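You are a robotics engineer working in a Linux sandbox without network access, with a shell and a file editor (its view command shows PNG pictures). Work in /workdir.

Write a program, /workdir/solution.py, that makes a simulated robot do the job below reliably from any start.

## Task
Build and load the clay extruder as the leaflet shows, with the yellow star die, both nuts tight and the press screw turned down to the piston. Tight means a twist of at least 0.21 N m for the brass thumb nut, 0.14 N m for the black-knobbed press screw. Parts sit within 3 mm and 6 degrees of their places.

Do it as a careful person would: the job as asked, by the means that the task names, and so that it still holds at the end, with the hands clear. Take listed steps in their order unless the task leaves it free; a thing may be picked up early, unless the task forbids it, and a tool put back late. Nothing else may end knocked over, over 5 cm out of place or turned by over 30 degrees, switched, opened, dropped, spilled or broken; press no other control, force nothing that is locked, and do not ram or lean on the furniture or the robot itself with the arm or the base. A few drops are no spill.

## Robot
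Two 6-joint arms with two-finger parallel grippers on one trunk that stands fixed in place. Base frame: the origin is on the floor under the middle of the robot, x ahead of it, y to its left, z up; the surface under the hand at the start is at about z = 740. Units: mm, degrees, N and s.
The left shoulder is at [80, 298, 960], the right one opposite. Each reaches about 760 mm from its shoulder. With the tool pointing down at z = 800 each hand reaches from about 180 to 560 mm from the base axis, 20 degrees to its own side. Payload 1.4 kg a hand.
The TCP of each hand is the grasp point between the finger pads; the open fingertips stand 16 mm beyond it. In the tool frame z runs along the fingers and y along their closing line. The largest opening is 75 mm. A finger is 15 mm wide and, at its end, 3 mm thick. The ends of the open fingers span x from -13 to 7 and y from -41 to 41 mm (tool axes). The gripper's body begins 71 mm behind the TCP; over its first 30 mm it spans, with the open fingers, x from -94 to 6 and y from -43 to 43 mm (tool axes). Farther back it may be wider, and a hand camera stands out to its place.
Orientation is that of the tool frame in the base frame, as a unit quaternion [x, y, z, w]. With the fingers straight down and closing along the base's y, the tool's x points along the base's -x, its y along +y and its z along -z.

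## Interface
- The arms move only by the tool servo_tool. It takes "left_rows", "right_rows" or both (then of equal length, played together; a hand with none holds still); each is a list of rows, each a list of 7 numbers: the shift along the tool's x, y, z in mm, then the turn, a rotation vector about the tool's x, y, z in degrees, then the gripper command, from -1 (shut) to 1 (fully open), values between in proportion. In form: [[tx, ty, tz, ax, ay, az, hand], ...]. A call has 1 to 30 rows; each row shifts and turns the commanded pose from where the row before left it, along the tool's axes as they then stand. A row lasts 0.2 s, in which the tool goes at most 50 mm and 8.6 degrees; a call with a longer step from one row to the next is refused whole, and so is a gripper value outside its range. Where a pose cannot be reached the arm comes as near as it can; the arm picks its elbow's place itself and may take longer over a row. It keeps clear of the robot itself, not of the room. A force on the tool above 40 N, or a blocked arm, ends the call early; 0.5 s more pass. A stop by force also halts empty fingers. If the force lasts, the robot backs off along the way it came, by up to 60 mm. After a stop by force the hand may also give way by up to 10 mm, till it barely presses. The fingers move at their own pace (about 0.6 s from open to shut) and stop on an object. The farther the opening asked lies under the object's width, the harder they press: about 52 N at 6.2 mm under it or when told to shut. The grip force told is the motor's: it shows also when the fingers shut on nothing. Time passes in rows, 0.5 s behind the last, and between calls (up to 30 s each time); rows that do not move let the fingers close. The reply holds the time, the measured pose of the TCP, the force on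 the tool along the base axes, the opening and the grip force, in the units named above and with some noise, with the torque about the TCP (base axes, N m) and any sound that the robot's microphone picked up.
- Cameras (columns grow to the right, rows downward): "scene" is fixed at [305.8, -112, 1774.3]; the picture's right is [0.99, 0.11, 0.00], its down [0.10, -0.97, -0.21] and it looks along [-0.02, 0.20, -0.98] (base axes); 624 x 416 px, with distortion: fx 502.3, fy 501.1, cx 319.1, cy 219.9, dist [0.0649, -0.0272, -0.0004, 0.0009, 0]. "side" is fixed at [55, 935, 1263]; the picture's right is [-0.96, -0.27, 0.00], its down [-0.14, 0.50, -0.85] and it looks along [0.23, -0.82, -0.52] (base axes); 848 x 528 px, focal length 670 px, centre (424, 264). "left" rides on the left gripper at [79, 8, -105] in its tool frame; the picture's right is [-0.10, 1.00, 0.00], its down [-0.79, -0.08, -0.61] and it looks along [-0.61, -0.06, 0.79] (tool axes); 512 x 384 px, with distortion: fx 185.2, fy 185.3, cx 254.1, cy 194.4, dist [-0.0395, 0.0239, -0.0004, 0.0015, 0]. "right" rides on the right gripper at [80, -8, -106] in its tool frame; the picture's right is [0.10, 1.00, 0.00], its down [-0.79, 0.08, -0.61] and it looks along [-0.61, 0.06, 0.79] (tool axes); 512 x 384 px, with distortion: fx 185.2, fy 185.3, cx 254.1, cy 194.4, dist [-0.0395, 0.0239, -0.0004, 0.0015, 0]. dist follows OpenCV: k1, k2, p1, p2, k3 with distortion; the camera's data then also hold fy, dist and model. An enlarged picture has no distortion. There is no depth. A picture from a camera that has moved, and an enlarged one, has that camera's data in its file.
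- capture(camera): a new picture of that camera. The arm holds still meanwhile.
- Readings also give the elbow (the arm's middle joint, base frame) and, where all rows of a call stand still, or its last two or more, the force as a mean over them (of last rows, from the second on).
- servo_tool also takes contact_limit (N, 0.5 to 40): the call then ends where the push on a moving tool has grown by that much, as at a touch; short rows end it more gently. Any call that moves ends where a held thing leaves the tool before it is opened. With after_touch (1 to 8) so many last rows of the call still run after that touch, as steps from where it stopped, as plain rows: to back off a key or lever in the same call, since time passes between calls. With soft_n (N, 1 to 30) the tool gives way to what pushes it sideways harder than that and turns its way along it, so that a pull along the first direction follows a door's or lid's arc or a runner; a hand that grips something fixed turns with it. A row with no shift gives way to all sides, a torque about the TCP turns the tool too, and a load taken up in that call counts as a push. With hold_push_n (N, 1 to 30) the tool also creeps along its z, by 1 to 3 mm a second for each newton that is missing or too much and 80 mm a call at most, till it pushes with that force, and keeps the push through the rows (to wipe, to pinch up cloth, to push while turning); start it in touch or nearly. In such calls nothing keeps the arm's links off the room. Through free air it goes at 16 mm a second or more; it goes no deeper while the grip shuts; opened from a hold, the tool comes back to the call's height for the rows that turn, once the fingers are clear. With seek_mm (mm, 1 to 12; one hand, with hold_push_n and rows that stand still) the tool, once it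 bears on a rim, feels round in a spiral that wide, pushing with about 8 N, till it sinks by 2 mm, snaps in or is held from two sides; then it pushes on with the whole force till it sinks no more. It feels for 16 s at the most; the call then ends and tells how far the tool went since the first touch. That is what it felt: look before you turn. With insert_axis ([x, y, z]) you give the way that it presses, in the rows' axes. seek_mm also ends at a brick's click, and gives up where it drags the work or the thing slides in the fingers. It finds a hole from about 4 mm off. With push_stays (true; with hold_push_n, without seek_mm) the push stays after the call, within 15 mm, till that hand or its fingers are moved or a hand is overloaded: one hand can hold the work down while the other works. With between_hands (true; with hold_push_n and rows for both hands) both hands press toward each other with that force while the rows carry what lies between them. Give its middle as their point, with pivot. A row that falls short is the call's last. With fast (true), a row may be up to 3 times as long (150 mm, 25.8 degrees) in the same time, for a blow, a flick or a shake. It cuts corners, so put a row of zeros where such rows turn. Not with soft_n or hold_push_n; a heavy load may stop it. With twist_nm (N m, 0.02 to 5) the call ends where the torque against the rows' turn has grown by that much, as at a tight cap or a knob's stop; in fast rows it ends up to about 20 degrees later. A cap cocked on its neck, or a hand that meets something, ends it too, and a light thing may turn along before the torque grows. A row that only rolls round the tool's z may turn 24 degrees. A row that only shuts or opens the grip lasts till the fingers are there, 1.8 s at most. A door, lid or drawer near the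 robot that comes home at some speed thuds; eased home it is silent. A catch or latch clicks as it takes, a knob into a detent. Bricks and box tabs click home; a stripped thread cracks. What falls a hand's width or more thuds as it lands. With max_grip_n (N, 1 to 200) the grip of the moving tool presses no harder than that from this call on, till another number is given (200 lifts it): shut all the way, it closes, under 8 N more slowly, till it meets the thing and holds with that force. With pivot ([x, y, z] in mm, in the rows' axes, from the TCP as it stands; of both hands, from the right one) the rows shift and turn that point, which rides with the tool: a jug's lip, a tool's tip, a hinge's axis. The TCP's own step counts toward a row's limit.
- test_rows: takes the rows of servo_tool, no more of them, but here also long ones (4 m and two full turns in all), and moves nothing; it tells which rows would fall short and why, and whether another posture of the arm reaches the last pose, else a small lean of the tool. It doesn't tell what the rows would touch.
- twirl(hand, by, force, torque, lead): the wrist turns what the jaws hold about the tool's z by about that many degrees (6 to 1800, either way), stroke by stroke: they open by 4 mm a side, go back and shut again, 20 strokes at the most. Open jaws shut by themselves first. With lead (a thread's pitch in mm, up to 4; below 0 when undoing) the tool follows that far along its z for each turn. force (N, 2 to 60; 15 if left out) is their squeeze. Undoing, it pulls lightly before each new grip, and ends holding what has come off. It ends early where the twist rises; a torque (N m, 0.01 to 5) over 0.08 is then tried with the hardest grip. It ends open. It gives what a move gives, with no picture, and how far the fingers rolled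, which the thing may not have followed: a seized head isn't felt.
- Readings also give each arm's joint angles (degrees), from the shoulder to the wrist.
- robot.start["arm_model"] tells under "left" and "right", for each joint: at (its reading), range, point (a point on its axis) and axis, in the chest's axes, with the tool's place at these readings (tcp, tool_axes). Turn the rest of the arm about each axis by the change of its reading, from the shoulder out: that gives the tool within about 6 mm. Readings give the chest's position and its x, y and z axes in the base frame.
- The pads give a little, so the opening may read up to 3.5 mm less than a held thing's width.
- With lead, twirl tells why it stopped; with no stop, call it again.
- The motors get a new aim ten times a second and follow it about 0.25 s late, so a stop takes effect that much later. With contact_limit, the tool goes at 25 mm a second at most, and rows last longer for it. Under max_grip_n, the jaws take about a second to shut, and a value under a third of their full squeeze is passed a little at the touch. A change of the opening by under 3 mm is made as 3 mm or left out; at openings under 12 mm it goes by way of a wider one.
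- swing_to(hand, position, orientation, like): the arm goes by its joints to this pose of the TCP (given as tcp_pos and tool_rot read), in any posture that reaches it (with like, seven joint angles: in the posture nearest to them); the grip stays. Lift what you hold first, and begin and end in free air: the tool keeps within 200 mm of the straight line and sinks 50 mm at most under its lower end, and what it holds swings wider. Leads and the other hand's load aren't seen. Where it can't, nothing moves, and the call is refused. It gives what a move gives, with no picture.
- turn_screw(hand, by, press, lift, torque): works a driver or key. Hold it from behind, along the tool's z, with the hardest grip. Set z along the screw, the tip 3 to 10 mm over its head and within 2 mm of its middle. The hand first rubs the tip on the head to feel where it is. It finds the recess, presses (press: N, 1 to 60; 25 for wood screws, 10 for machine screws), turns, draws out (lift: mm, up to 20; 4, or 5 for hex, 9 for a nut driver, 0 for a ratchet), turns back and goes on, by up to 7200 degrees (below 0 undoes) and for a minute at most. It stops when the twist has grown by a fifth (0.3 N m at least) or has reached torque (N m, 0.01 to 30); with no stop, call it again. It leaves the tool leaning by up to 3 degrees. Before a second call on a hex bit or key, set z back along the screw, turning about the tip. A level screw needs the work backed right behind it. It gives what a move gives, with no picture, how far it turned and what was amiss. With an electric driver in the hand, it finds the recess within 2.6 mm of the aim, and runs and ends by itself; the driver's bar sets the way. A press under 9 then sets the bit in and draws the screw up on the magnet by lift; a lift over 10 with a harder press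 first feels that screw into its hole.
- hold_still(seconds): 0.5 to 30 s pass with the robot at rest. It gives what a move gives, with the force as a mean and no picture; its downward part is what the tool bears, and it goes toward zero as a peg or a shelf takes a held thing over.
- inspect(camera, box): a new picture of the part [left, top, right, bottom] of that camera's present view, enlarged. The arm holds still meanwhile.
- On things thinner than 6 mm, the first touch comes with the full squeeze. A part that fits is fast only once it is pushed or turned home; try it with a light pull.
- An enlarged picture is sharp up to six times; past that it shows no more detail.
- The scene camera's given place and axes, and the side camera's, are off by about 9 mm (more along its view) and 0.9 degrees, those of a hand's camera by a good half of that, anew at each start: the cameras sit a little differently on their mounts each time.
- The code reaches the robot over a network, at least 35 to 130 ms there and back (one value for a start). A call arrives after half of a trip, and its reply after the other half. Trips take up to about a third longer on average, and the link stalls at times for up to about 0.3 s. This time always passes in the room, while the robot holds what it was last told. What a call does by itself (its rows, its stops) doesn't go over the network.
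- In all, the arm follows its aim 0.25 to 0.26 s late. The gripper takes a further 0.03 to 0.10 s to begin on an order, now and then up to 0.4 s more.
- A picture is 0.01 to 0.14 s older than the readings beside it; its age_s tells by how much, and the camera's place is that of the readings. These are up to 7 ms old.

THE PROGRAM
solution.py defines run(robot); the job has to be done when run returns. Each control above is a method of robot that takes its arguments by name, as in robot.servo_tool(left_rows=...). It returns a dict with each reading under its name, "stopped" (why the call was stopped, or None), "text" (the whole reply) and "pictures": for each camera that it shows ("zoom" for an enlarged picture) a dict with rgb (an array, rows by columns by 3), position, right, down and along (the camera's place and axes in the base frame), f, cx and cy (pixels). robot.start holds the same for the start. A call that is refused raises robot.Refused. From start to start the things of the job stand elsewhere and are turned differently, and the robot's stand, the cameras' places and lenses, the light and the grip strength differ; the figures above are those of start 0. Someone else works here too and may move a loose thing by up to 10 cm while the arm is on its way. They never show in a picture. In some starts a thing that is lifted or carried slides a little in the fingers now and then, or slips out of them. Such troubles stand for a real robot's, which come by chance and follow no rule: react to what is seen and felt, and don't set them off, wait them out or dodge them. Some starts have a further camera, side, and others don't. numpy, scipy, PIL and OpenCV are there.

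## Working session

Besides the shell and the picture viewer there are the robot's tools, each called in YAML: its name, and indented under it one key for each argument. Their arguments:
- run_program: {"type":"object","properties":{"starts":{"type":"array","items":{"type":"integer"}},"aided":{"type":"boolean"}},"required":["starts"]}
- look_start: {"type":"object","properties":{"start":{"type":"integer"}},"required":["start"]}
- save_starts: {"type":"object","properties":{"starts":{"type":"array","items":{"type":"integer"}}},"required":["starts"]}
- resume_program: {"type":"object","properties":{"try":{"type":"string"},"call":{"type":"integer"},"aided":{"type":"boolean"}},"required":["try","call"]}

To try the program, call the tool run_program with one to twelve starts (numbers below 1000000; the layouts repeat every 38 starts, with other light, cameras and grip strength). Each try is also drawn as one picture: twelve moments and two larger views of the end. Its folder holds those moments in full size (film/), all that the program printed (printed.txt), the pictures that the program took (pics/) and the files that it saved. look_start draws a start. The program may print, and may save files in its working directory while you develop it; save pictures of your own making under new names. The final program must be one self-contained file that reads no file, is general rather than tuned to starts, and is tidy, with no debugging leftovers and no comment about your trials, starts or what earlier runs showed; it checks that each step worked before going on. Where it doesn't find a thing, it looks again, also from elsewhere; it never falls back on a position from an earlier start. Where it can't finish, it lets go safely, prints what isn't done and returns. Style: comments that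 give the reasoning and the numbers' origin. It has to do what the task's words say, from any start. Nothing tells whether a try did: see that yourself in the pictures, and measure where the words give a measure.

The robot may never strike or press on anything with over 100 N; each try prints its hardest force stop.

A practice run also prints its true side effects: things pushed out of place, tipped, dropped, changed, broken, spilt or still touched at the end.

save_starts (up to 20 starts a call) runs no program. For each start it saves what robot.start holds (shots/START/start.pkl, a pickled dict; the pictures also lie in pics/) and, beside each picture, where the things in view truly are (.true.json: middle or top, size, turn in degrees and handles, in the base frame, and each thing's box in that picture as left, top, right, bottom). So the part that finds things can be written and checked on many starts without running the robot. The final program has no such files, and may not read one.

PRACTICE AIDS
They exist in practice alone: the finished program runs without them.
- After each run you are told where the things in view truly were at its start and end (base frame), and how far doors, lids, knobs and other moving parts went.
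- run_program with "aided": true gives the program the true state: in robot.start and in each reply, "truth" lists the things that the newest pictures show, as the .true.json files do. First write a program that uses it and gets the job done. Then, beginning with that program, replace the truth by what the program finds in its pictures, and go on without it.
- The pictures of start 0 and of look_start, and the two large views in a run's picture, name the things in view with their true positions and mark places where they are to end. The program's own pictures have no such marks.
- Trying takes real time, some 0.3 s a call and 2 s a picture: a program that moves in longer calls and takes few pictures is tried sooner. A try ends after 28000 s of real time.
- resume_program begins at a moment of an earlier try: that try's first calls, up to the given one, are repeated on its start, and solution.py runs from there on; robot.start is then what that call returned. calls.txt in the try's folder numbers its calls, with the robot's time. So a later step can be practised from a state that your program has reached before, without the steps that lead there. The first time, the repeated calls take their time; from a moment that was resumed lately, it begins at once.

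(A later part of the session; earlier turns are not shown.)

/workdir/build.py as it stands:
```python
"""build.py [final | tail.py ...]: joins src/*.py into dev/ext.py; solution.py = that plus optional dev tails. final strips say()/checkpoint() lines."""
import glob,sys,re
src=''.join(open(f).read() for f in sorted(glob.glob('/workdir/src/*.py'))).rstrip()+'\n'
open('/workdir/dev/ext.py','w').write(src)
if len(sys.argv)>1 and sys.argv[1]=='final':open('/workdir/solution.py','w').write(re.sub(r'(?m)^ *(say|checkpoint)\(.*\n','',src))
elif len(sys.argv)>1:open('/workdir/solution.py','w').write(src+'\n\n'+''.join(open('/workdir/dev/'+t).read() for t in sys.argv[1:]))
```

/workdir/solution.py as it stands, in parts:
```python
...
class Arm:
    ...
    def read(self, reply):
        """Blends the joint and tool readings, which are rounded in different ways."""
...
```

```bash
cd /workdir && sed -n 1,450p src/80_job.py
```

```text
# -------------------------------------------------------------------- the job

class Job:
    def __init__(self, robot):
        self.robot = robot
        self.arms = [Arm(robot, name) for name in SHOULDERS]
        self.fixtures = [Thing(PLATFORM), Thing(Shape(Box(400, 900, 700, 905, x=600)))]
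        self.loose, self.built, self.clutter = [], [], []
        self.doubted, self.cleared = [], []     # where parts were missed, and the kinds that were moved aside
        self.leg, self.gripped = None, None     # how the part in the hand was taken, and how it sat then
        self.aimed_at, self.inserting = None, False
        self.stand = self.scene_camera = self.surveyed = None

    def things(self, but=None):
        return [t for t in (*self.fixtures, *self.clutter, *self.loose, *self.built) if t is not but]

    def travel(self, arm, goal, margin=20):
        path = free_path(arm, goal, [GROUND, *self.things()], arm.held, margin)
        if len(path) == 1:
            arm.go(goal, pace=28 if arm.held else 42)
        else:
            arm.follow(path, pace=28 if arm.held else 42)

    def park(self, arm):
        """Swings the arm out to its side, clear of the other arm and of the scene camera's view."""
        goal = np.array([85 if arm.name == "left" else -85, -5, 12, -14, 0, 0])
        if abs(goal - arm.q).max() > 5:
            self.travel(arm, goal)

    def only(self, arm):
        for other in self.arms:
            if other is not arm:
                self.park(other)

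    def find_bench(self):
        for arm in sorted(self.arms, key=lambda arm: -abs(arm.tool[1, 3])):
            self.park(arm)
        self.scene_camera, base = find_bench(self.robot)
        self.fixtures = [Thing(Shape(BLOCK)), Thing(PLATFORM, base)]
        self.stand = Thing(STAND)
        self.built = [self.stand]
        for arm in self.arms:
            arm.model.given_shoulder = base @ SHOULDERS[arm.name]
            arm.model.update()

    def lookouts(self, arm, points):
        """Random postures from which the hand's camera sees all the points, each with the room round it."""
        toward = apply(inv(arm.model.shoulder), points.mean(0))
        middle = np.array([np.degrees(np.arctan2(toward[1], toward[0])), 30, 10, -17, 0, 0])
        for q in middle + np.random.default_rng(1).uniform(-1, 1, (2500, 6)) * (35, 40, 45, 33, 30, 80):
            q[3] -= q[1] + q[2]     # drawn as the hand's pitch
            seen = apply(inv(arm.model.frames(q, 0)[6] @ arm.model.mount), points)
            # The hand camera sees 54 degrees to the sides and 46 up; the fingers fill its lower part.
            if (room(q) > 10 and (abs(seen[:, 0]) < seen[:, 2]).all() and norm(seen.mean(0)) < 520
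                    and (abs(seen[:, 1] + .25 * seen[:, 2]) < .6 * seen[:, 2]).all()):
                yield q, gap(arm, q, [GROUND, *self.things()], enough=80)

    def calibrate(self, arm):
        """Looks at the stand from postures that tell most about the arm's errors."""
        self.only(arm)
        postures = [(q, room_left, arm.model.camera(q, 0)[1]) for q, room_left in self.lookouts(arm, STAND.corners)]
        for _ in range(min(14, len(postures))):
            known = len(arm.model.records)
            if known >= 8:
                return
            margin = 35 if known else 75    # before the first picture the hand may be 40 mm off

            def worth(posture):
                q, room_left, slopes = posture
                gain = np.linalg.slogdet(arm.model.REST + slopes @ arm.model.cov @ slopes.T)[1]
                return gain - abs(q - arm.q).max() / 50 - 100 * (room_left < margin)

            q = postures.pop(int(np.argmax([worth(p) for p in postures])))[0]
            self.travel(arm, q, margin=30 if known else 60)
            sight = arm.look(self.loose, None, Shape(Box(75, 110, 0, ROD_TOP + 20)).corners)
            found = sight.find_camera(wide=known < 4)
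            if found.score > .4 and found.count > 30:
                gained = np.linalg.inv(found.cov) - np.linalg.inv(sight.doubt)
                arm.model.learn(arm.q, arm.trail, found.pose, gained)
        raise Setback(f"the {arm.name} camera does not find the stand")

    def missing(self):
        """The kinds of the parts that are neither built in nor known to lie about."""
        kinds = [step.kind for step in STEPS]
        for part in (*self.built[1:], *self.loose):
            kinds.remove(part.kind)
        return kinds

    def doubts(self, spot):
        """How often a close look has missed a part at that spot."""
        return sum(norm((spot - other)[:2]) < 12 for other in self.doubted)

    def overview(self):
        for arm in self.arms:
            self.park(arm)
        return zoom(self.robot, "scene")

    def unmoved(self, things, view):
        """Those things that look the same in the scene camera's view as at the last survey, or are hidden."""
        kept = []
        for thing in things:
            before, points = self.surveyed.tone, apply(thing.place, thing.shape.skin)
            change = norm(view.tone * np.median(before / view.tone, (0, 1)) - before)[..., None]
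            pixels = view.project(apply(inv(self.scene_camera), points))
            shown = view.shows(pixels)
            for built in self.built:
                shown &= ~built.shape.hides(apply(inv(built.place), points), (inv(built.place) @ self.scene_camera)[:3, 3])
            # Grain changes the tone by less than 1.
            say('   change', getattr(getattr(thing, 'kind', 0), 'name', 'clutter'), (view.sample(change, pixels)[shown] > 1.5).sum() / max(shown.sum(), 1), np.percentile(view.sample(change, pixels), 70))
            if (view.sample(change, pixels)[shown] > 1.5).sum() <= .3 * shown.sum():
                kept.append(thing)
        return kept

    def anything_moved(self):
        things = self.loose + self.clutter
        return self.unmoved(things, self.overview()) != things

    def survey(self, wanted=None):
        """Finds the loose things anew. For a wanted part that the scene camera misses, the hands look round."""
        whole = self.overview()
        tiles = [Shape(Box(120, 110, TABLE, 40, x, y)).corners for y in range(-400, 401, 200) for x in (-120, 100)]
        survey = Survey([whole, *map(self.scene_view, tiles)], self.scene_camera, self.stand)
        found = self.fit_stand(Sight(survey.views, self.scene_camera, spread(.1, .02), self.things()))
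        say('  scene stand', found.score, found.count, untwist(found.pose))
        if found.score > .45 and norm(apply(found.pose, STAND.corners) - apply(self.stand.place, STAND.corners)).max() > 3:
            self.move_stand(found.pose)
        self.loose = [part for part in self.loose if part.perched or self.unmoved([part], whole)]
        self.clutter, self.surveyed = survey.find_clutter(), whole
        self.add_parts(survey)
        self.clutter += survey.find_pale_dies([self.fixtures[0], *self.built, *self.loose])
        for base in (self.stand, self.fixtures[0]):
            if wanted in self.missing():
                self.seek_on(base, wanted, survey)
        for x, y in product((-90, 130), (0, 200, -200, 400, -400)):
            if wanted not in self.missing() or any(part.kind is wanted for part in self.loose):
                return
            self.look_round(self.arms[y < 0], x, y)

    def scene_view(self, points):
        return zoom(self.robot, "scene", apply(inv(self.scene_camera), points), 1)

    def view_from(self, arm, eye, region):
        """Brings the hand's camera as near to the eye point as it gets with the region in view, if at all."""
        postures = [q for q, room_left in self.lookouts(arm, region) if room_left > 40]
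        if postures:
            self.only(arm)
            self.travel(arm, min(postures, key=lambda q: norm(arm.model.camera(q, 0)[0][:3, 3] - eye)))
        return bool(postures)

    def look_round(self, arm, x, y):
        """Seeks the missing parts about a spot, with a hand's camera from straight above."""
        region = Shape(Box(100, 100, TABLE, 0, x, y)).corners
        if self.view_from(arm, (x, y, 300), region):
            quarters = [(region + corner * (1, 1, 0) + (0, 0, 20)) / 2 for corner in region[region[:, 2] == 0]]
            sight = arm.look([], None, *quarters)
            self.add_parts(Survey(sight.views, sight.camera, self.stand))

    def seek_on(self, base, kind, survey):
        """Seeks a part that may have landed on the base or against it, from above and from both sides."""
        things, region, relief = self.things(), base.surround(25), Relief(self.things())
        spots = grid(region.min(0), region.max(0), 4.5)
        spots[:, 2] = relief.under(spots) + 10
        spots = spots[[survey.share(kind.colour, spot + kind.disc) > .3 for spot in spots]]
        if len(spots) == 0:
            return
        region = Shape(Box(*np.ptp(spots, axis=0)[:2] / 2 + 30, 0, spots[:, 2].max() + 30,
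                           *(spots.min(0) + spots.max(0))[:2] / 2)).corners
        sights = [Sight([self.scene_view(region)], self.scene_camera, spread(.7, .02), things)]
        for arm, side in zip(self.arms, (1, -1)):
            if self.view_from(arm, base.middle * (1, 1, 0) + (-140, 150 * side, 340), region):
                sights.append(arm.look([GROUND, *things], region))
        fits = rummage(sights, kind, spots, relief)
        say('SEEK', kind.name, len(spots), len(sights), [(round(float(f.score), 2), round(f.count), apply(f.pose, kind.head).round(), round(lean(f.pose))) for f in fits[:4]], dump(locals()))
        for found in fits:
            part = Part(kind, found.pose, perched=True)
            if (found.score > .33 and self.doubts(part.middle) < 2
                    and survey.share(kind.colour, apply(part.place, kind.inside)) > .4):
                # A slug that has fallen into the barrel is where it belongs, and can't be taken out.
                home = kind is SLUG and self.built[-1].distance(part.middle[None]) < -5
                (self.built if home else self.loose).append(part)
                return

    def add_parts(self, survey):
        for thing in self.things():
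            survey.claim(thing, 20 if thing is self.stand else TABLE)
        # What has twice proved to be no part is passed over.
        survey.spots = [spot for spot in survey.spots if self.doubts(spot) < 2]
        self.loose += survey.find_parts(self.missing(), [self.fixtures[0], *self.built, *self.loose])
        say('SURVEY', [(p.kind.name, p.place[:3, 3].round(), round(lean(p.place))) for p in self.loose], len(self.clutter))

    def stack_before(self, step):
        """The parts of all earlier steps, at their seats."""
        number = next(n for n, other in enumerate(STEPS) if other is step)
        return [Thing(s.kind.shape, self.stand.place @ s.spot @ shift(z=s.seat)) for s in STEPS[:number]]

    def resting_sites(self, kind, place, things):
        """For each arm, the ways to take a part from a place or lay it there."""
        return [Site(arm, kind, place, self.lift_for(kind, place), things, self.play(place),
                     steepest=100 if self.over_stand(place) else 61) for arm in self.arms]

    def seat_sites(self, step, things):
        """The ways to hold a part at its seat. At the end of the arms' reach no grip
        clears the rods all the way down, and the holder must slide the rest by itself."""
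        for arm, early in product(self.arms, (0, 14, 28) if step.kind is HOLDER else (0,)):
            height = step.release + early
            site = Site(arm, step.kind, self.stand.place @ step.spot @ shift(z=height), max(ROD_TOP + 12 - height, 25),
                        things, play=3, slant=30, steepest=100, turns=2 * bool(step.kind.pitch))
            blind = (site.tools @ arm.model.mount)[..., 2, 2] > .2      # the camera looks up, away from the stand
            site.costs += early / 2 + 10 * blind
            if step.kind is SCREW:      # held by the knob's faces it swings too easily to be set on its thread
                site.costs[SCREW.widths == KNOB_THICK] = np.inf
            yield site

    def route(self, part, step, things, aside=False, clear_of=()):
        """The first leg of the cheapest way to the seat and whether it is the only one, or None.

        A part that is only moved aside for now must stay within reach when its step comes.
        A leg costs about 5; laying the part down on the way is counted as 8 more.
        """
        starts = self.resting_sites(part.kind, part.place, things)
        things = things + (self.stack_before(step) if aside else [])
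        ends = list(self.seat_sites(step, things))
        way, least = None, 60
        for start, end in () if aside else product(starts, ends):
            if leg := best_leg(start, end, least):
                way, least = (leg, True), leg.cost
        detours = []
        for place in self.free_spots(part, [*things, *clear_of]) if least > 14 else ():
            stops = self.resting_sites(part.kind, place, things)
            for start, stop in zip(starts, stops):
                if first := best_leg(start, stop, least - 9):
                    for again, end in product(stops, ends):
                        if second := best_leg(again, end, least - 8 - first.cost):
                            way, least = (first, False), first.cost + second.cost + 8
                    detours.append((-first.cost - lean(place) / 10, (first, False)))
        if not way and detours and lean(part.place) > 45:       # a tipped part may need more legs
            return best(detours, 1)[0]
        return way

    def over_stand(self, place):
        return (abs(apply(inv(self.stand.place), place[:3, 3])[:2]) < STAND.high[:2] + 5).all()

    def play(self, place):
        """By how much the fingers must open beyond a part's width; the rods leave them little room."""
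        return 4 if self.over_stand(place) else 7

    def lift_for(self, kind, place):
        """How far a part must be lifted before it may be carried off, or the hand to be clear of it."""
        heights = apply(place, kind.shape.corners)[:, 2]
        return max(HOVER, np.ptp(heights) - 60, (ROD_TOP + 10 - heights.min()) * self.over_stand(place))

    def free_spots(self, part, things):
        """Places on the board, well clear of all else, where a part could be laid down."""
        kind, tipped = part.kind, lean(part.place)
        flat = [Rz(yaw) for yaw in range(0, 1 if kind.round else 180, 45)]
        rests = [] if kind is SCREW else list(flat)
        if kind.round and tipped > 45:
            rests += [Rz(yaw) @ kind.side for yaw in range(0, 180 if kind.two_ended else 360, 45)]
        if tipped > 135 and not kind.two_ended:
            rests += [T @ Rx(180) for T in flat]
        if kind in (HOLDER, YOKE) and tipped > 135:     # it is turned over by way of its end
            rests += [Rz(yaw) @ Ry(90) for yaw in range(0, 360, 45)]
        for rest in rests:
            rest = settled(kind, shift(-120) @ rest, self.stand)
            for x, y in product((-160, -125, -90, -50, -10, 60), range(-275, 276, 50)):
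                place = shift(*(x, y) - apply(rest, kind.head)[:2]) @ rest
                skin = apply(place, kind.shape.skin[::3])
                if (BOARD.distance(skin * (1, 1, 0) - (0, 0, 6)).max() < -5 and norm(place[:3, 3] - part.place[:3, 3]) > 60
                        and clearance(np.c_[skin, 0 * skin[:, 0]], things) > 15):
                    yield place

    def slide(self, arm, T, stride=25):
        """Takes the tool straight up or down to T, in strides that each correct the one before.
        A way up ends with the arm's reach. Returns by how much the tool stays below its goal."""
        start = arm.tool
        while T[2, 3] > start[2, 3] and room(arm.rough_joints(T)) < 3:
            T = shift(z=-3) @ T
        n = int(np.ceil(norm((T - start)[:3, 3]) / stride))
        for k in range(1, n + 1):
            arm.go(arm.joints(shift(z=(start[2, 3] - T[2, 3]) * (1 - k / n)) @ T), pace=12)
        return T[2, 3] - arm.tool[2, 3]

    def lift(self, arm, rise):
        """Takes the hand straight up. A short first stride tells if it is caught, before it drags anything."""
        start = arm.tool
        for height in (12, rise) if rise > 14 else (12,):
            if all(self.slide(arm, shift(z=height) @ start) > 8 for _ in range(2)):
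                arm.relax()
                raise Stuck(f"the {arm.name} hand is caught")

    def look_at(self, arm, thing, margin=12):
        return arm.look([GROUND, *self.things()], thing.surround(margin))

    def measure(self, arm, part):
        """Measures a loose part with the hand's camera."""
        kind, sight, head = part.kind, self.look_at(arm, part, 22), apply(part.place, part.kind.head)
        sight.hiders.remove(part)
        if part.perched:
            found = sight.find(kind.shape, part.place, spread(3, 3, 1.5, 3, 3, 3), wide=True)
        else:
            found = locate(sight, kind, head, kind.lies_like(part.place), self.stand, on_top=False, tries=600)
        say('  measure', kind.name, found.score, found.count, apply(found.pose, kind.head) - head, lean(found.pose))
        # A poor fit may only be due to the light, if the part has been found there again.
        enough = (.25 if kind.round else .45) * (.6 if self.doubts(part.middle) else 1)
        if found.score < enough + .25:
            askew = rummage([sight], kind, grid(head - 18, head + 19, 3), Relief(self.things(part)))[0]
            say('  askew', askew.score, askew.count, apply(askew.pose, kind.head) - head, lean(askew.pose))
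            if askew.score > max(found.score, enough) + .15 and askew.count > .6 * found.count:
                found = askew
        if found.score < enough:
            self.doubted.append(part.middle)
            self.loose.remove(part)
            raise Setback(f"the {kind.name} is not where it was")
        part.place = found.pose
        # The other dies, one green and one blue, have the same outline, and glare may bleach them from afar.
        if kind is DIE and sight.greenish(apply(part.place, kind.inside)):
            self.loose.remove(part)
            self.fixtures.append(part)
            raise Setback("this die is not the yellow one")

    def pick(self, part, leg):
        """Takes the part and lifts it, unless a close look shows that the grip must be planned anew."""
        arm, kind, grip = leg.arm, part.kind, part.kind.grips[leg.grip]
        width, lift, play = kind.widths[leg.grip], self.lift_for(kind, part.place), self.play(part.place)
        self.only(arm)
        arm.opening = min(75, width + (play if self.over_stand(part.place) else 24))
        self.travel(arm, arm.joints(shift(z=lift) @ leg.start))
        if self.over_stand(part.place):
            self.slide(arm, shift(z=HOVER) @ leg.start)
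        self.measure(arm, part)
        tools = kind.alike(part.place) @ grip
        tool = tools[norm((tools - leg.start)[:, :3, :3].reshape(-1, 9)).argmin()]
        change, q, things = untwist(inv(leg.start) @ tool), arm.rough_joints(tool), self.things(part)
        if norm(change[:3]) > 15 or norm(change[3:]) > 12 or room(q) < 1 or gap(arm, q, things, width + play) < 0:
            self.back_off(arm)
            return False
        opening = arm.opening = max((min(75, width + extra) for extra in (18, 14, 10, 7, play)),
                                    key=lambda w: min(gap(arm, q, things, w), (w - width) / 2))
        self.slide(arm, shift(z=HOVER - 15) @ tool)
        arm.settle(shift(z=HOVER - 15) @ tool, (2.5, min(2, (opening - width) / 4), 5))
        self.slide(arm, shift(z=1) @ tool, 15)
        arm.settle(tool, (2.5, 2, 1.3))
        off = untwist(inv(arm.tool) @ tool)
        arm.grip(0, max_grip_n=kind.squeeze)
        say('  gripped', width, arm.width, off)
        if not arm.grips(width):
            arm.grip(opening)
            raise Setback(f"the fingers missed the {kind.name}")
        self.loose.remove(part)
        # The flat pads have centred the part between them and turned it square.
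        arm.held, part.place = part, twist(off * (1, 0, 1, 0, 1, 0)) @ inv(grip)
        self.leg, self.gripped = leg._replace(start=tool), part.place
        self.lift(arm, lift)
        return True

    def check_hand(self, arm, suspected=None):
        """Measures how the part sits in the fingers, since it may have slid or dropped.

        Edges behind the part can feign a slide. They look different from higher up,
        so a suspected slide is believed only if a picture from there shows it, too.
        """
        part = arm.held
        if not arm.grips(part.kind.widths[self.leg.grip]):
            raise Setback(f"the {part.kind.name} slipped out of the fingers")
        sight = arm.look(self.things(), Thing(part.shape, arm.tool @ part.place).surround(10))
        sight.doubt, tool = spread(.1, .03), arm.tool
        pads = inv(self.gripped) @ shift(*PADS)
        snug = carried(spread(.4, 1, .4, .7, 1.5, .8), pads) + spread(.01, .01, .01, .01, .01, part.kind.spin)
        # A round part may roll a little between the pads as they close, but it keeps its height.
        along = np.cross(pads[:3, 1], (0, 0, 1))
        snug[:3, :3] += np.outer(along, along) * (1.5 if part.kind.round else .5) ** 2
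        slid = snug + carried(spread(4, .1, 4, .1, 8, .1), pads)
        # Each guess with its doubt, and by how much it must fit better than the plain one.
        guesses = [(self.gripped, snug, 0), (self.gripped, slid, .04 if suspected is None else .15)]
        if suspected is not None:
            guesses.append((suspected, snug + carried(spread(.8, .1, .8, .1, 1.5, .1), pads), .04))
        fits = [sight.find(part.shape, tool @ place, cov, wide=True) for place, cov, _ in guesses]
        choice = np.argmax([found.score - lead for found, (*_, lead) in zip(fits, guesses)])
        say('  hand', arm.width, fits[0].score, max(f.score for f in fits[1:]), untwist(inv(tool) @ fits[choice].pose @ inv(self.gripped)), 'choice', choice, [round(float(f.score), 2) for f in fits], 'foot', (inv(tool) @ fits[choice].pose - part.place)[:3, 3])
        if choice and suspected is None:
            self.slide(arm, shift(z=15) @ tool)
            return self.check_hand(arm, inv(tool) @ fits[choice].pose)
        part.place = inv(tool) @ fits[choice].pose
        if choice:
            self.gripped = part.place

    def let_go(self, arm):
        """Opens only as far as there is room: between the rods, fingers would wedge and lift the stand."""
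        arm.relax()
        widths = [min(75, arm.width + 1.5 + extra) for extra in (12, 9, 6, 4.5, 3)]
        arm.grip(next((w for w in widths if gap(arm, arm.q, self.things(), w) > 2), widths[-1]))
        arm.held = None

    def leave(self, arm):
        """Lets the held part go where it is, on the stand."""
        part, place = arm.held, arm.tool @ arm.held.place
        self.let_go(arm)
        part.place, part.perched, part.rejected = place, True, False
        self.loose.append(part)

    def set_down(self, arm, tool):
        """Lays the held part down where it would lie if it sat in the planned grip at this tool pose."""
        part = arm.held
        place = tool @ inv(part.kind.grips[self.leg.grip])
        lift = self.lift_for(part.kind, place)
        self.travel(arm, arm.joints(shift(z=lift) @ tool))
        self.check_hand(arm)
        tool = self.aim(arm, tool, place)
        self.slide(arm, shift(z=4) @ tool)
        arm.bear(tool, (0, 0, -1), part.middle, 4)
        self.let_go(arm)
        part.place, part.perched = place, part.perched and self.over_stand(place)
        self.loose.append(part)
        self.slide(arm, shift(z=lift) @ tool)

    def next_leg(self, part, step, aside=False):
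        """The part to move next, its leg, and whether that ends at the seat; or None.
        If loose parts bar every way, the nearest of those is moved aside first."""
        if way := self.route(part, step, self.things(part), aside):
            return part, *way
        if self.route(part, step, [thing for thing in self.things() if thing not in self.loose], aside):
            around = Thing(Shape(Cylinder(130, 0, 80)), shift(*part.middle[:2]))
            for other in sorted(self.loose, key=lambda other: norm(other.middle - part.middle))[1:4]:
                if way := self.route(other, LAST_STEP[other.kind], self.things(other), True, [around]):
                    return other, *way

    def take(self, part, leg, direct):
        """Makes one leg with the part. Tells whether it is now held in a grip that serves at its seat."""
        say('ROUTE', part.kind.name, leg.arm.name, leg.cost, part.kind.widths[leg.grip], untwist(part.kind.grips[leg.grip] @ DOWN), leg.end[:3, 3], direct)
        self.leg, self.aimed_at = leg, leg.start
        if not self.pick(part, leg):
            return False
        self.aimed_at = leg.end
        if not direct:
            self.set_down(leg.arm, leg.end)
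        return direct

    def grip_cost(self, kind, place, things, limit):
        """The cost of the easiest grip on a part at that place, or the limit."""
        legs = [best_leg(site, site, limit) for site in self.resting_sites(kind, place, things)]
        return min([leg.cost for leg in legs if leg], default=limit)

    def shoves(self, part):
        """The free level shifts of a part, best first: to where a grip is easy, or else toward open space."""
        things, skin, rated = self.things(part), apply(shift(z=3) @ part.place, part.shape.skin), []
        for yaw in range(0, 360, 30):
            for length in range(10, 91, 10):
                move = length * Rz(yaw)[:3, 0]
                if clearance(np.c_[skin + move, np.zeros(len(skin))], things) < 0:
```

```bash
cd /workdir && sed -n 451,900p src/80_job.py
```

```text
                    break
                if length % 30 == 0:
                    place = settled(part.kind, shift(*move) @ part.place, self.stand)
                    x, y, _ = apply(place, part.kind.centre)
                    worth = min(np.hypot(x, y), 180) / 10 - abs(x + 100) / 20
                    rated.append((worth - self.grip_cost(part.kind, place, things, 40), move))
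        return best(rated, 20)

    def plan_push(self, part):
        """The arm and the poses of the shut fingers that push a part through its middle, or None."""
        skin, centre = apply(part.place, part.shape.skin), apply(part.place, part.kind.centre)
        low, lift = skin[:, 2].min(), self.lift_for(part.kind, part.place)
        for move in self.shoves(part):
            way, plans = move / norm(move), []
            rear = centre + way * ((skin - centre) @ way).min()
            for arm, z in product(self.arms, (low + 7, min(centre[2] + 3, low + 18))):
                spots = np.linspace(rear - 14 * way, rear + move - 5 * way, int(norm(move) / 15) + 2)
                sites = [Site(arm, Poke, shift(*spot[:2], z), lift * (n in (0, len(spots) - 1)),
                              self.things(part if n else None), play=0) for n, spot in enumerate(spots)]
                if push := best_push(sites):
                    plans.append((-push[0], (arm, push[1])))
            if plans:
                say('PUSH', part.kind.name, centre, move, max(p[0] for p in plans))
                return best(plans, 1)[0]

    def push(self, part):
        """Pushes a part that no grip reaches a little way off, and finds it again."""
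        if not (plan := self.plan_push(part)):
            self.loose.remove(part)     # perhaps it was seen wrongly
            raise Setback(f"no hand gets at the {part.kind.name}")
        (arm, tools), lift = plan, self.lift_for(part.kind, part.place)
        self.only(arm)
        arm.grip(0, max_grip_n=15)
        self.travel(arm, arm.joints(shift(z=lift) @ tools[0]))
        self.loose.remove(part)
        arm.failures.append(tools[0])
        self.slide(arm, shift(z=20) @ tools[0])
        arm.settle(shift(z=20) @ tools[0], (2, 2, 3))
        self.slide(arm, tools[0], 10)
        for tool in (*tools[1:], tools[-2]):
            arm.go(arm.joints(tool), pace=5)
        self.lift(arm, lift)
        self.survey(part.kind)

    def hemmed_in(self, part):
        """Whether the stack will have grown in the way of every easy grip when the part is due."""
        things = [*self.fixtures, *self.clutter, self.stand, *self.stack_before(LAST_STEP[part.kind])]
        return norm((part.middle - self.stand.middle)[:2]) < 220 and self.grip_cost(part.kind, part.place, things, 14) == 14

    def clear_ahead(self, step):
        """Moves the parts of later steps away from the stand while they can still be reached."""
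        for part in [part for part in self.loose if part.kind is not step.kind]:
            while self.cleared.count(part.kind) < 4 and self.hemmed_in(part):
                self.cleared.append(part.kind)
                if way := self.next_leg(part, LAST_STEP[part.kind], aside=True):
                    self.take(*way)

    def fetch(self, step):
        """Gets a part into a grip that serves at its seat, laying it down on the way if need be."""
        self.clear_ahead(step)
        for _ in range(7):
            parts = [part for part in self.loose if part.kind is step.kind]
            if not parts:
                raise Setback(f"the {step.kind.name} is not to be seen")
            part = min(parts, key=lambda part: norm(part.place[:3, 3] - step.spot[:3, 3]))
            if not (way := self.next_leg(part, step)):
                self.push(part)
            elif self.take(*way):
                return
        raise Setback(f"the {step.kind.name} does not come into a good grip")

    def move_stand(self, place):
        for part in self.built[1:]:
            part.place = place @ inv(self.stand.place) @ part.place
        self.stand.place = place

    def fit_stand(self, sight):
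        """From some sides little of the stand shows, so the parts that fit its rods closely are fitted along with it."""
        rigid = [self.stand, *(part for part in self.built[1:] if part.kind in (HOLDER, SPACER, YOKE))]
        sight = Sight(sight.views, sight.camera, sight.doubt, [h for h in sight.hiders if h not in rigid])
        level = shift(*self.stand.place[:2, 3]) @ Rz(heading(self.stand.place))
        found = sight.find(Group(*rigid), level, spread(1, 1, .2, .05, .05, .5))
        if found.score < .55:
            pushed = sight.find(Group(*rigid), level, spread(6, 6, .2, .05, .05, 4), wide=True)
            return pushed if pushed.score > found.score + .08 else found
        return found

    def find_stand(self, arm, region, elsewhere=True):
        """Measures the stand, if possible from where the hand is, and returns the pictures with one of the region."""
        held = [Thing(arm.held.shape, arm.tool @ arm.held.place)] if arm.held else []
        sight = arm.look([*self.things(), *held], None, region)
        found = self.fit_stand(sight)
        say('  stand', found.score, found.count, untwist(found.pose))
        if found.score < .4 or found.count < 60:
            back = arm.q
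            if not (elsewhere and self.view_from(arm, (-150, 0, 330), STAND.corners)):
                raise Setback("the stand is not where it was")
            sight = self.find_stand(arm, region, elsewhere=False)
            self.travel(arm, back)
            return sight
        sight.doubt = carried(found.cov, inv(sight.camera) @ found.pose)
        self.move_stand(found.pose)
        if len(self.built) > 2:     # the stand alone, since the parts on its rods have some play
            self.move_stand(sight.find(STAND, found.pose, spread(.5, .5, .1, .02, .02, .3), self.stand).pose)
        return sight

    def find_seat(self, arm, step):
        """Where the held part has to go."""
        near = Thing(Shape(Box(35, 75, step.entry - 20, step.entry)), self.stand.place)
        sight = self.find_stand(arm, near.surround(0))
        seat = self.stand.place @ step.spot
        for part in self.built[1:]:
            if part.kind is step.into:
                found = sight.find(part.shape, part.place, spread(.7, .7, .15, .1, .1, .4), part)
                seat[:3, 3] += seat[:3, :2] @ (inv(seat) @ found.pose)[:2, 3]
        say('  seat', untwist(self.stand.place), 'off', (inv(self.stand.place @ step.spot) @ seat)[:2, 3])
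        return seat

    def aim(self, arm, planned, place):
        """The tool pose near the planned one that brings the held part to the place."""
        part = arm.held
        would = inv(place) @ planned @ part.place
        alike = 360 / len(part.kind.turns)
        yaw = heading(would) if part.kind.round else round(heading(would) / alike) * alike
        return place @ Rz(yaw) @ inv(part.place)

    def feel_in(self, arm, mouth, depth, reach=2.5):
        """Slides the held part to and fro over the mouth, pressing lightly; tells whether it sank in.

        The sweeps run along the arm's reach, each a little further to one side. The hand's height
        is known to 2 mm only, so over a shallow seat it first touches the rim to learn it.
        """
        part, axes = arm.held, arm.axes_at(mouth)

        def foot():
            return (inv(axes) @ arm.tool @ part.place)[:3, 3]

        def press(spot, force, rows, yaw=0):
            tool = self.aim(arm, self.leg.end, pose(mouth[:3, :3], apply(axes, spot)) @ Rz(yaw))
            arm.bear(tool, axes[:3, :3] @ force, part.place[:3, 3], rows)
            say('  press', np.array(spot), np.array(force), 'foot', foot(), 'turn', untwist(tool @ inv(arm.tool))[3:], np.array(arm.reply['ft_force']))
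            if norm(foot()[:2]) > (8.5 if part.kind in (SPACER, NUT) else 13):
                raise Setback(f"the {part.kind.name} slid off its seat")
            return foot()[2]

        if depth < SHALLOW:
            sunk = max(press((-RIM, 0, -5), (0, 0, 0), 5), -1.5) - .55 * depth
        else:
            sunk = -3
            if foot()[2] < sunk or press((0, 0, -6.5), (0, 0, 0), 5) < sunk:
                return True
        drag, way = (.6, 1) if depth < SHALLOW else (.3, -np.sign(foot()[0]))
        for sweep, side in enumerate(np.array((0, 1, 1, -1, -1, 2, 2, -2, -2, 0)) * reach / 3):
            end = reach * min(1 + sweep / 4, 1.6)
            for push in range(4):
                x, y, _ = foot()
                # A bar that doesn't slide may be on one rod only; a slight turn finds the other.
                yaw = (0, 1.3, -1.3, 0)[push] * way * (part.kind in (HOLDER, YOKE) and sweep > 0)
                if press((way * end, 1.6 * side - .6 * y, -1), (way * drag, 0, -2.5), 3 if push else 5, yaw) < sunk:
                    return True
                if way * foot()[0] > .5 * end or drag == 3:
                    break
                drag = min(drag + (.15 if way * (foot()[0] - x) > 2.5 else .5), 3)     # once sliding, it runs on
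            drag, way = .65 * drag + .25, -way
        return False

    def lower(self, arm, step, goal):
        """Lets the held part down to a height over its seat, and there draws it toward the middle."""
        part, seat, pull = arm.held, self.stand.place @ step.spot, np.zeros(2)
        force = 1.5 * (goal < step.seat + 3)

        def foot():
            return (inv(seat) @ arm.tool @ part.place)[:3, 3]

        for _ in range(14):
            before = foot()[2]
            to = max(goal, before - 16)
            push = seat[:3, :3] @ (*pull, -force * (to == goal))
            arm.bear(self.aim(arm, self.leg.end, seat @ shift(z=to)), push, part.place[:3, 3],
                     int(abs(before - to) / 4) + 2)
            say('  lower', to, pull, foot(), np.array(arm.reply['ft_force']))
            if foot()[2] > to + (6 if to > goal else 2.6):
                if step.entry == ROD_TOP and foot()[2] < min(goal + 30, ROD_NECK - 20):
                    return      # well down the rods, it slides the rest more easily by itself
                if not self.feel_in(arm, seat @ shift(z=max(foot()[2], goal + 5.6)), 6, 1.5):
                    if foot()[2] < goal + 5:    # perhaps it has only slid in the fingers; a look will tell
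                        return
                    break
            elif to == goal:
                if norm(foot()[:2]) < 1 or norm(pull) > 1:
                    return
                pull -= .7 * foot()[:2] / norm(foot()[:2])
        raise Setback(f"the {part.kind.name} jams")

    def catch_thread(self, arm, seat):
        """Turns the held part a little, since it would tip off if let go before. A light pull tests it."""
        part = arm.held
        axis = seat @ shift(z=(inv(seat) @ arm.tool @ part.place)[2, 3])
        tools = [axis @ Rz(-yaw) @ inv(axis) @ self.aim(arm, self.leg.end, axis) for yaw in range(0, 26, 5)]
        arm.bear(tools[0], (0, 0, -2.5), part.place[:3, 3], 4)
        say('  centred', (inv(seat) @ arm.tool @ part.place)[:3, 3])
        arm.follow([arm.joints(tool) for tool in tools[1:]], pace=10, push=2)
        low = arm.tool[2, 3]
        arm.bear(shift(z=8.5) @ tools[-1], (0, 0, 0), PADS, 4)
        say('  pull', (inv(seat) @ axis)[:3, 3], (inv(seat) @ arm.tool @ part.place)[:3, 3], arm.tool[2, 3] - low)
        if arm.tool[2, 3] > low + 3:
            raise Setback(f"the {part.kind.name} does not catch its thread")
        arm.bear(tools[-1], (0, 0, 0), PADS, 3)

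    def insert(self, step):
        arm = self.leg.arm
        part, top = arm.held, max(ROD_TOP + 12, step.release + 25)
        seat, depth = self.stand.place @ step.spot, step.entry - step.release
        release = (inv(seat) @ self.leg.end @ inv(part.kind.grips[self.leg.grip]))[2, 3]

        def at(z):
            return self.aim(arm, self.leg.end, seat @ shift(z=z))

        extra = min((14, 7, 0), key=lambda dz: arm.strain(arm.rough_joints(at(top + dz))) - dz / 10)
        self.travel(arm, arm.joints(at(top + extra)))
        self.check_hand(arm)
        seat = self.find_seat(arm, step)
        if top > step.entry + 20:
            arm.settle(at(top), (2.5, 1.5, 5), part.place)
            self.slide(arm, at(step.entry + 12))
            self.check_hand(arm)
            seat = self.find_seat(arm, step)
        aside = arm.axes_at(seat)[:3, 0] * -RIM * (depth < SHALLOW)
        arm.settle(shift(*aside) @ at(step.entry + 6), (2.5, .7, 4), part.place)
        entered = self.feel_in(arm, seat @ shift(z=step.entry), depth)
        if entered and step.entry > ROD_NECK > step.release:
            entered = self.feel_in(arm, seat @ shift(z=ROD_NECK), 6, 1.5)
        if part.kind.pitch:
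            self.catch_thread(arm, seat)
        elif entered or depth < SHALLOW:    # in a shallow seat it can't fall, and a look will tell
            self.lower(arm, step, release)
        else:
            raise Setback(f"the {part.kind.name} does not go in")
        tool = arm.tool
        self.leave(arm)
        self.slide(arm, shift(z=25) @ tool)
        self.confirm(arm, part, step)
        self.slide(arm, shift(z=max(25, top - release - 10)) @ tool, 35)

    def confirm(self, arm, part, step):
        """Counts the part as built in, if a picture shows it at its seat."""
        seat = step.spot @ shift(z=step.release if part.kind.pitch else step.seat)
        left = inv(self.stand.place @ seat) @ part.place
        part.place = self.stand.place @ seat @ shift(*left[:2, 3]) @ Rz(heading(left))
        sight = self.find_stand(arm, part.surround(12))
        found = sight.find(part.shape, part.place, spread(1.5, 1.5, 1.5, 2, 2, 1 + part.kind.spin), part, wide=True)
        if found.count > 20 and found.score < .4:
            askew = sight.find(part.shape, part.place, spread(4, 4, 3, 15, 15, 1 + part.kind.spin), part, wide=True)
            found = askew if askew.score > found.score + .1 else found
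        off = inv(self.stand.place @ seat) @ found.pose
        say('placed', part.kind.name, arm.width, found.score, found.count, untwist(off))
        part.place = found.pose
        if found.count > 20:        # the barrel may hide the slug
            if found.score < .25:
                self.loose.remove(part)
                raise Setback(f"the {part.kind.name} did not stay at its seat")
            # Threads and the barrel leave play; the tile's recess is only 2 deep.
            slack = {NUT: 2.5, SCREW: 2.5, SLUG: 2.5, TILE: .65}.get(part.kind, 1)
            turned = not part.kind.round and min(abs(heading(off @ T)) for T in part.kind.turns) > 4
            if turned or norm(off[:2, 3]) > 2.8 * slack or abs(off[2, 3]) > 2 * slack or lean(off) > 2.5 * slack:
                part.rejected = True
                raise Setback(f"the {part.kind.name} does not sit right")
        self.loose.remove(part)
        self.built.append(part)
        part.place = self.stand.place @ seat @ Rz(heading(off) if part.kind.round else 0)

    def landed(self, step):
        """Whether a part that left the fingers early has slid into its seat by itself."""
        seat = Part(step.kind, self.stand.place @ step.spot @ shift(z=step.seat))
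        near = [part for part in self.loose if part.kind is step.kind and not part.rejected
                and norm(part.middle - seat.middle) < 12]
        if near and not step.kind.pitch and self.view_from(self.arms[0], (-150, 0, 300), seat.surround(40)):
            with suppress(Setback):
                self.confirm(self.arms[0], near[0], step)
                return True
        return False

    def plan_strokes(self, part, step):
        """The arm and the grip that best turn the part, and the headings of one stroke."""
        kind, plans = part.kind, []
        for arm in self.arms:
            site = Site(arm, kind, shift(*part.place[:2, 3], step.seat + 1), 25, self.things(part),
                        play=12, slant=42, steepest=100)
            if stroke := best_stroke(site, np.flatnonzero(kind.widths == kind.width), STROKE // 15):
                plans.append((stroke[0] + 2 * (arm is not self.leg.arm), arm, *stroke[1:]))
        if not plans:
            raise Setback(f"no hand can turn the {kind.name}")
        cost, arm, grip, first = min(plans, key=lambda plan: plan[0])
        say('STROKES', arm.name, cost, untwist(kind.grips[grip] @ DOWN), first)
        return arm, kind.grips[grip], np.linspace(first, first - STROKE, 17)

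    def find_on_thread(self, arm, part):
        """Finds the part anew, since each stroke may push the loose stand a little.
        Its height follows from the turns more exactly than from a picture."""
        found = self.look_at(arm, part).find(part.shape, part.place, spread(1.5, 1.5, 1, .3, .3, part.kind.spin),
                                             part, wide=True)
        say('STROKE seen', found.score, untwist(inv(self.stand.place @ shift(y=round(part.place[1, 3] / 57) * 57)) @ found.pose), part.place[2, 3] - self.stand.place[2, 3])
        if found.score < .3:
            if self.doubts(part.middle):    # missed twice: it has come off
                self.built.remove(part)
            self.doubted.append(part.middle)
            raise Setback(f"the {part.kind.name} is not on its thread")
        part.place = shift(*found.pose[:2, 3], part.place[2, 3]) @ Rz(heading(found.pose))

    def thread(self, step):
        """Turns the part down stroke by stroke till it meets its seat, and tightens it."""
        part, kind = self.built[-1], step.kind
        arm, grip, headings = self.plan_strokes(part, step)

        def tool(yaw, above=0):
            return shift(*part.place[:3, 3]) @ Rz(yaw) @ shift(z=above) @ grip

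        self.only(arm)
        arm.opening = kind.width + 14
        self.travel(arm, arm.joints(tool(headings[0]) @ shift(z=-42)))
        self.find_on_thread(arm, part)
        arm.settle(tool(headings[0]) @ shift(z=-25), (3, 2, 5), tries=2)
        arm.go(arm.joints(tool(headings[0], 2)), pace=12)
        stalled = False
        for _ in range(int(2 * 360 / STROKE * (step.release - step.seat) / kind.pitch)):
            self.find_on_thread(arm, part)
            above = part.place[2, 3] - self.stand.place[2, 3] - step.seat
            if stalled and above < 1.8:
                break
            arm.settle(tool(headings[0]), (3, 3, 1.7), tries=2)
            say('    begin', (arm.tool @ inv(grip) - part.place)[:3, 3])
            arm.grip(0, max_grip_n=kind.turning_grip)
            path = [arm.joints(tool(yaw)) for yaw in headings]
            try:
                arm.follow(path[1:], pace=14, push=1.5 * (above > step.release - step.seat - 3), twist_nm=.15)
                stalled = False
            except Setback:
                stalled = True
            say('    end', (arm.tool @ inv(grip) - part.place)[:3, 3], heading(arm.tool @ inv(grip)) - headings[0], arm.width, stalled, np.array(arm.reply['ft_force']), np.array(arm.reply['ft_torque']))
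            done = int(np.argmin([norm(q - arm.q) for q in path]))
            part.place = shift(z=-min(above, kind.pitch * (headings[0] - headings[done]) / 360)) @ part.place
            arm.grip(kind.width + 14)
            # The way back is raised: open fingers that rub on the yoke would turn the whole stand.
            back = [tool(yaw, 4) for yaw in headings[1:done][::-1]] + [tool(headings[0])]
            arm.follow([arm.joints(T) for T in back], pace=14)
        else:
            raise Setback(f"the {kind.name} does not come down")
        checkpoint(self, 'threaded')
        self.tighten(arm, part, [tool(yaw) for yaw in np.arange(headings[2], headings[-1], -1)])
        arm.go(arm.joints(arm.tool @ shift(z=-42)), pace=12)

    def tighten(self, arm, part, tools):
        """Turns on in small steps, with the hardest grip, until the twist is enough."""
        arm.go(arm.joints(tools[0]), pace=10)
        arm.settle(tools[0], (2.5, 2.5, 1.7), tries=3)
        arm.grip(0, max_grip_n=200)
        for before, tool in zip(tools, tools[1:]):
            q = arm.joints(tool)
            step = 10 * (q - arm.joints(before))
            arm.send([arm.lead(q, step)])
            torque = arm.twist_on(apply(part.place, part.kind.head), step)[5]
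            say('   tight', torque, heading(arm.tool @ inv(tools[0])), arm.width, np.array(arm.reply['ft_force']), np.array(arm.reply['ft_torque']))
            if torque > part.kind.tight:
                break
        self.let_go(arm)
        if torque < part.kind.tight:
            raise Setback(f"the {part.kind.name} does not get tight")

    def back_off(self, arm):
        """Takes the hand straight up, till it and its load are above what stands near."""
        points = [apply(arm.tool, (0, 0, FINGER_Z[-1]))]
        if arm.held:
            points += list(apply(arm.tool @ arm.held.place, arm.held.shape.corners))
        tops = [apply(t.place, t.shape.corners)[:, 2].max() for t in (*self.loose, *self.built)
                if norm(t.middle[:2] - points[0][:2]) < t.shape.reach + 50]
        rise = max(tops, default=30) + 12 - np.min(points, 0)[2]
        if rise > 3:
            self.lift(arm, rise)

    def recover(self, keep):
        """Frees both hands after a setback. A part that is still held is kept, or else put back."""
        for arm in self.arms:
            if arm.held and not arm.grips(arm.held.kind.widths[self.leg.grip]):
                arm.held = None
            if not arm.held and arm.opening == 0:
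                self.let_go(arm)
            try:
                self.back_off(arm)
            except Stuck:
                if not arm.held:
                    raise
                self.leave(arm)
                self.back_off(arm)
            if arm.held and not keep:
                self.set_down(arm, self.leg.start)

    def carry_out(self, number, step):
        """Does one of the leaflet's steps, and starts it over after each setback."""
        for attempt in range(10):
            try:
                self.aimed_at = None
                if attempt:
                    self.recover(keep=attempt % 2 and self.inserting)
                due, holding = len(self.built) <= number, any(arm.held for arm in self.arms)
                if not holding and (attempt or self.anything_moved()):
                    self.survey(step.kind if due else None)
                if due and not self.landed(step):
                    if not holding:
                        self.inserting = False
                        self.fetch(step)
                    self.inserting = True
                    self.insert(step)
                    self.aimed_at = None
                if step.kind.pitch:
                    self.thread(step)
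                return True
            except Setback as trouble:
                print(f"Setback with the {step.kind.name}: {trouble}.")
                say('SETBACK', trouble)
                if self.aimed_at is not None:
                    self.leg.arm.failures.append(self.aimed_at)
        return False

    def prepare(self):
        self.find_bench()
        self.survey()
        for arm in self.arms[::-1]:
            self.calibrate(arm)
        self.fixtures[1].place = arm.model.shoulder @ inv(SHOULDERS[arm.name])
        checkpoint(self, 'prepared')

    def finish(self):
        """Puts down what is still held and takes both hands clear."""
        for _ in range(3):
            try:
                self.recover(keep=False)
                for arm in self.arms:
                    self.park(arm)
                return
            except Setback as trouble:
                print(f"Setback while clearing the hands: {trouble}.")
```

```bash
cd /workdir && python3 build.py t_common.py t_run.py && python3 -c "import ast;ast.parse(open('solution.py').read())" && rm -rf /tmp/src_046 && cp -r src /tmp/src_046 && df -h /workdir | tail -1 && du -sh runs
```

```text
/dev/vda        252G   26G   56G  32% /
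24G	runs
```

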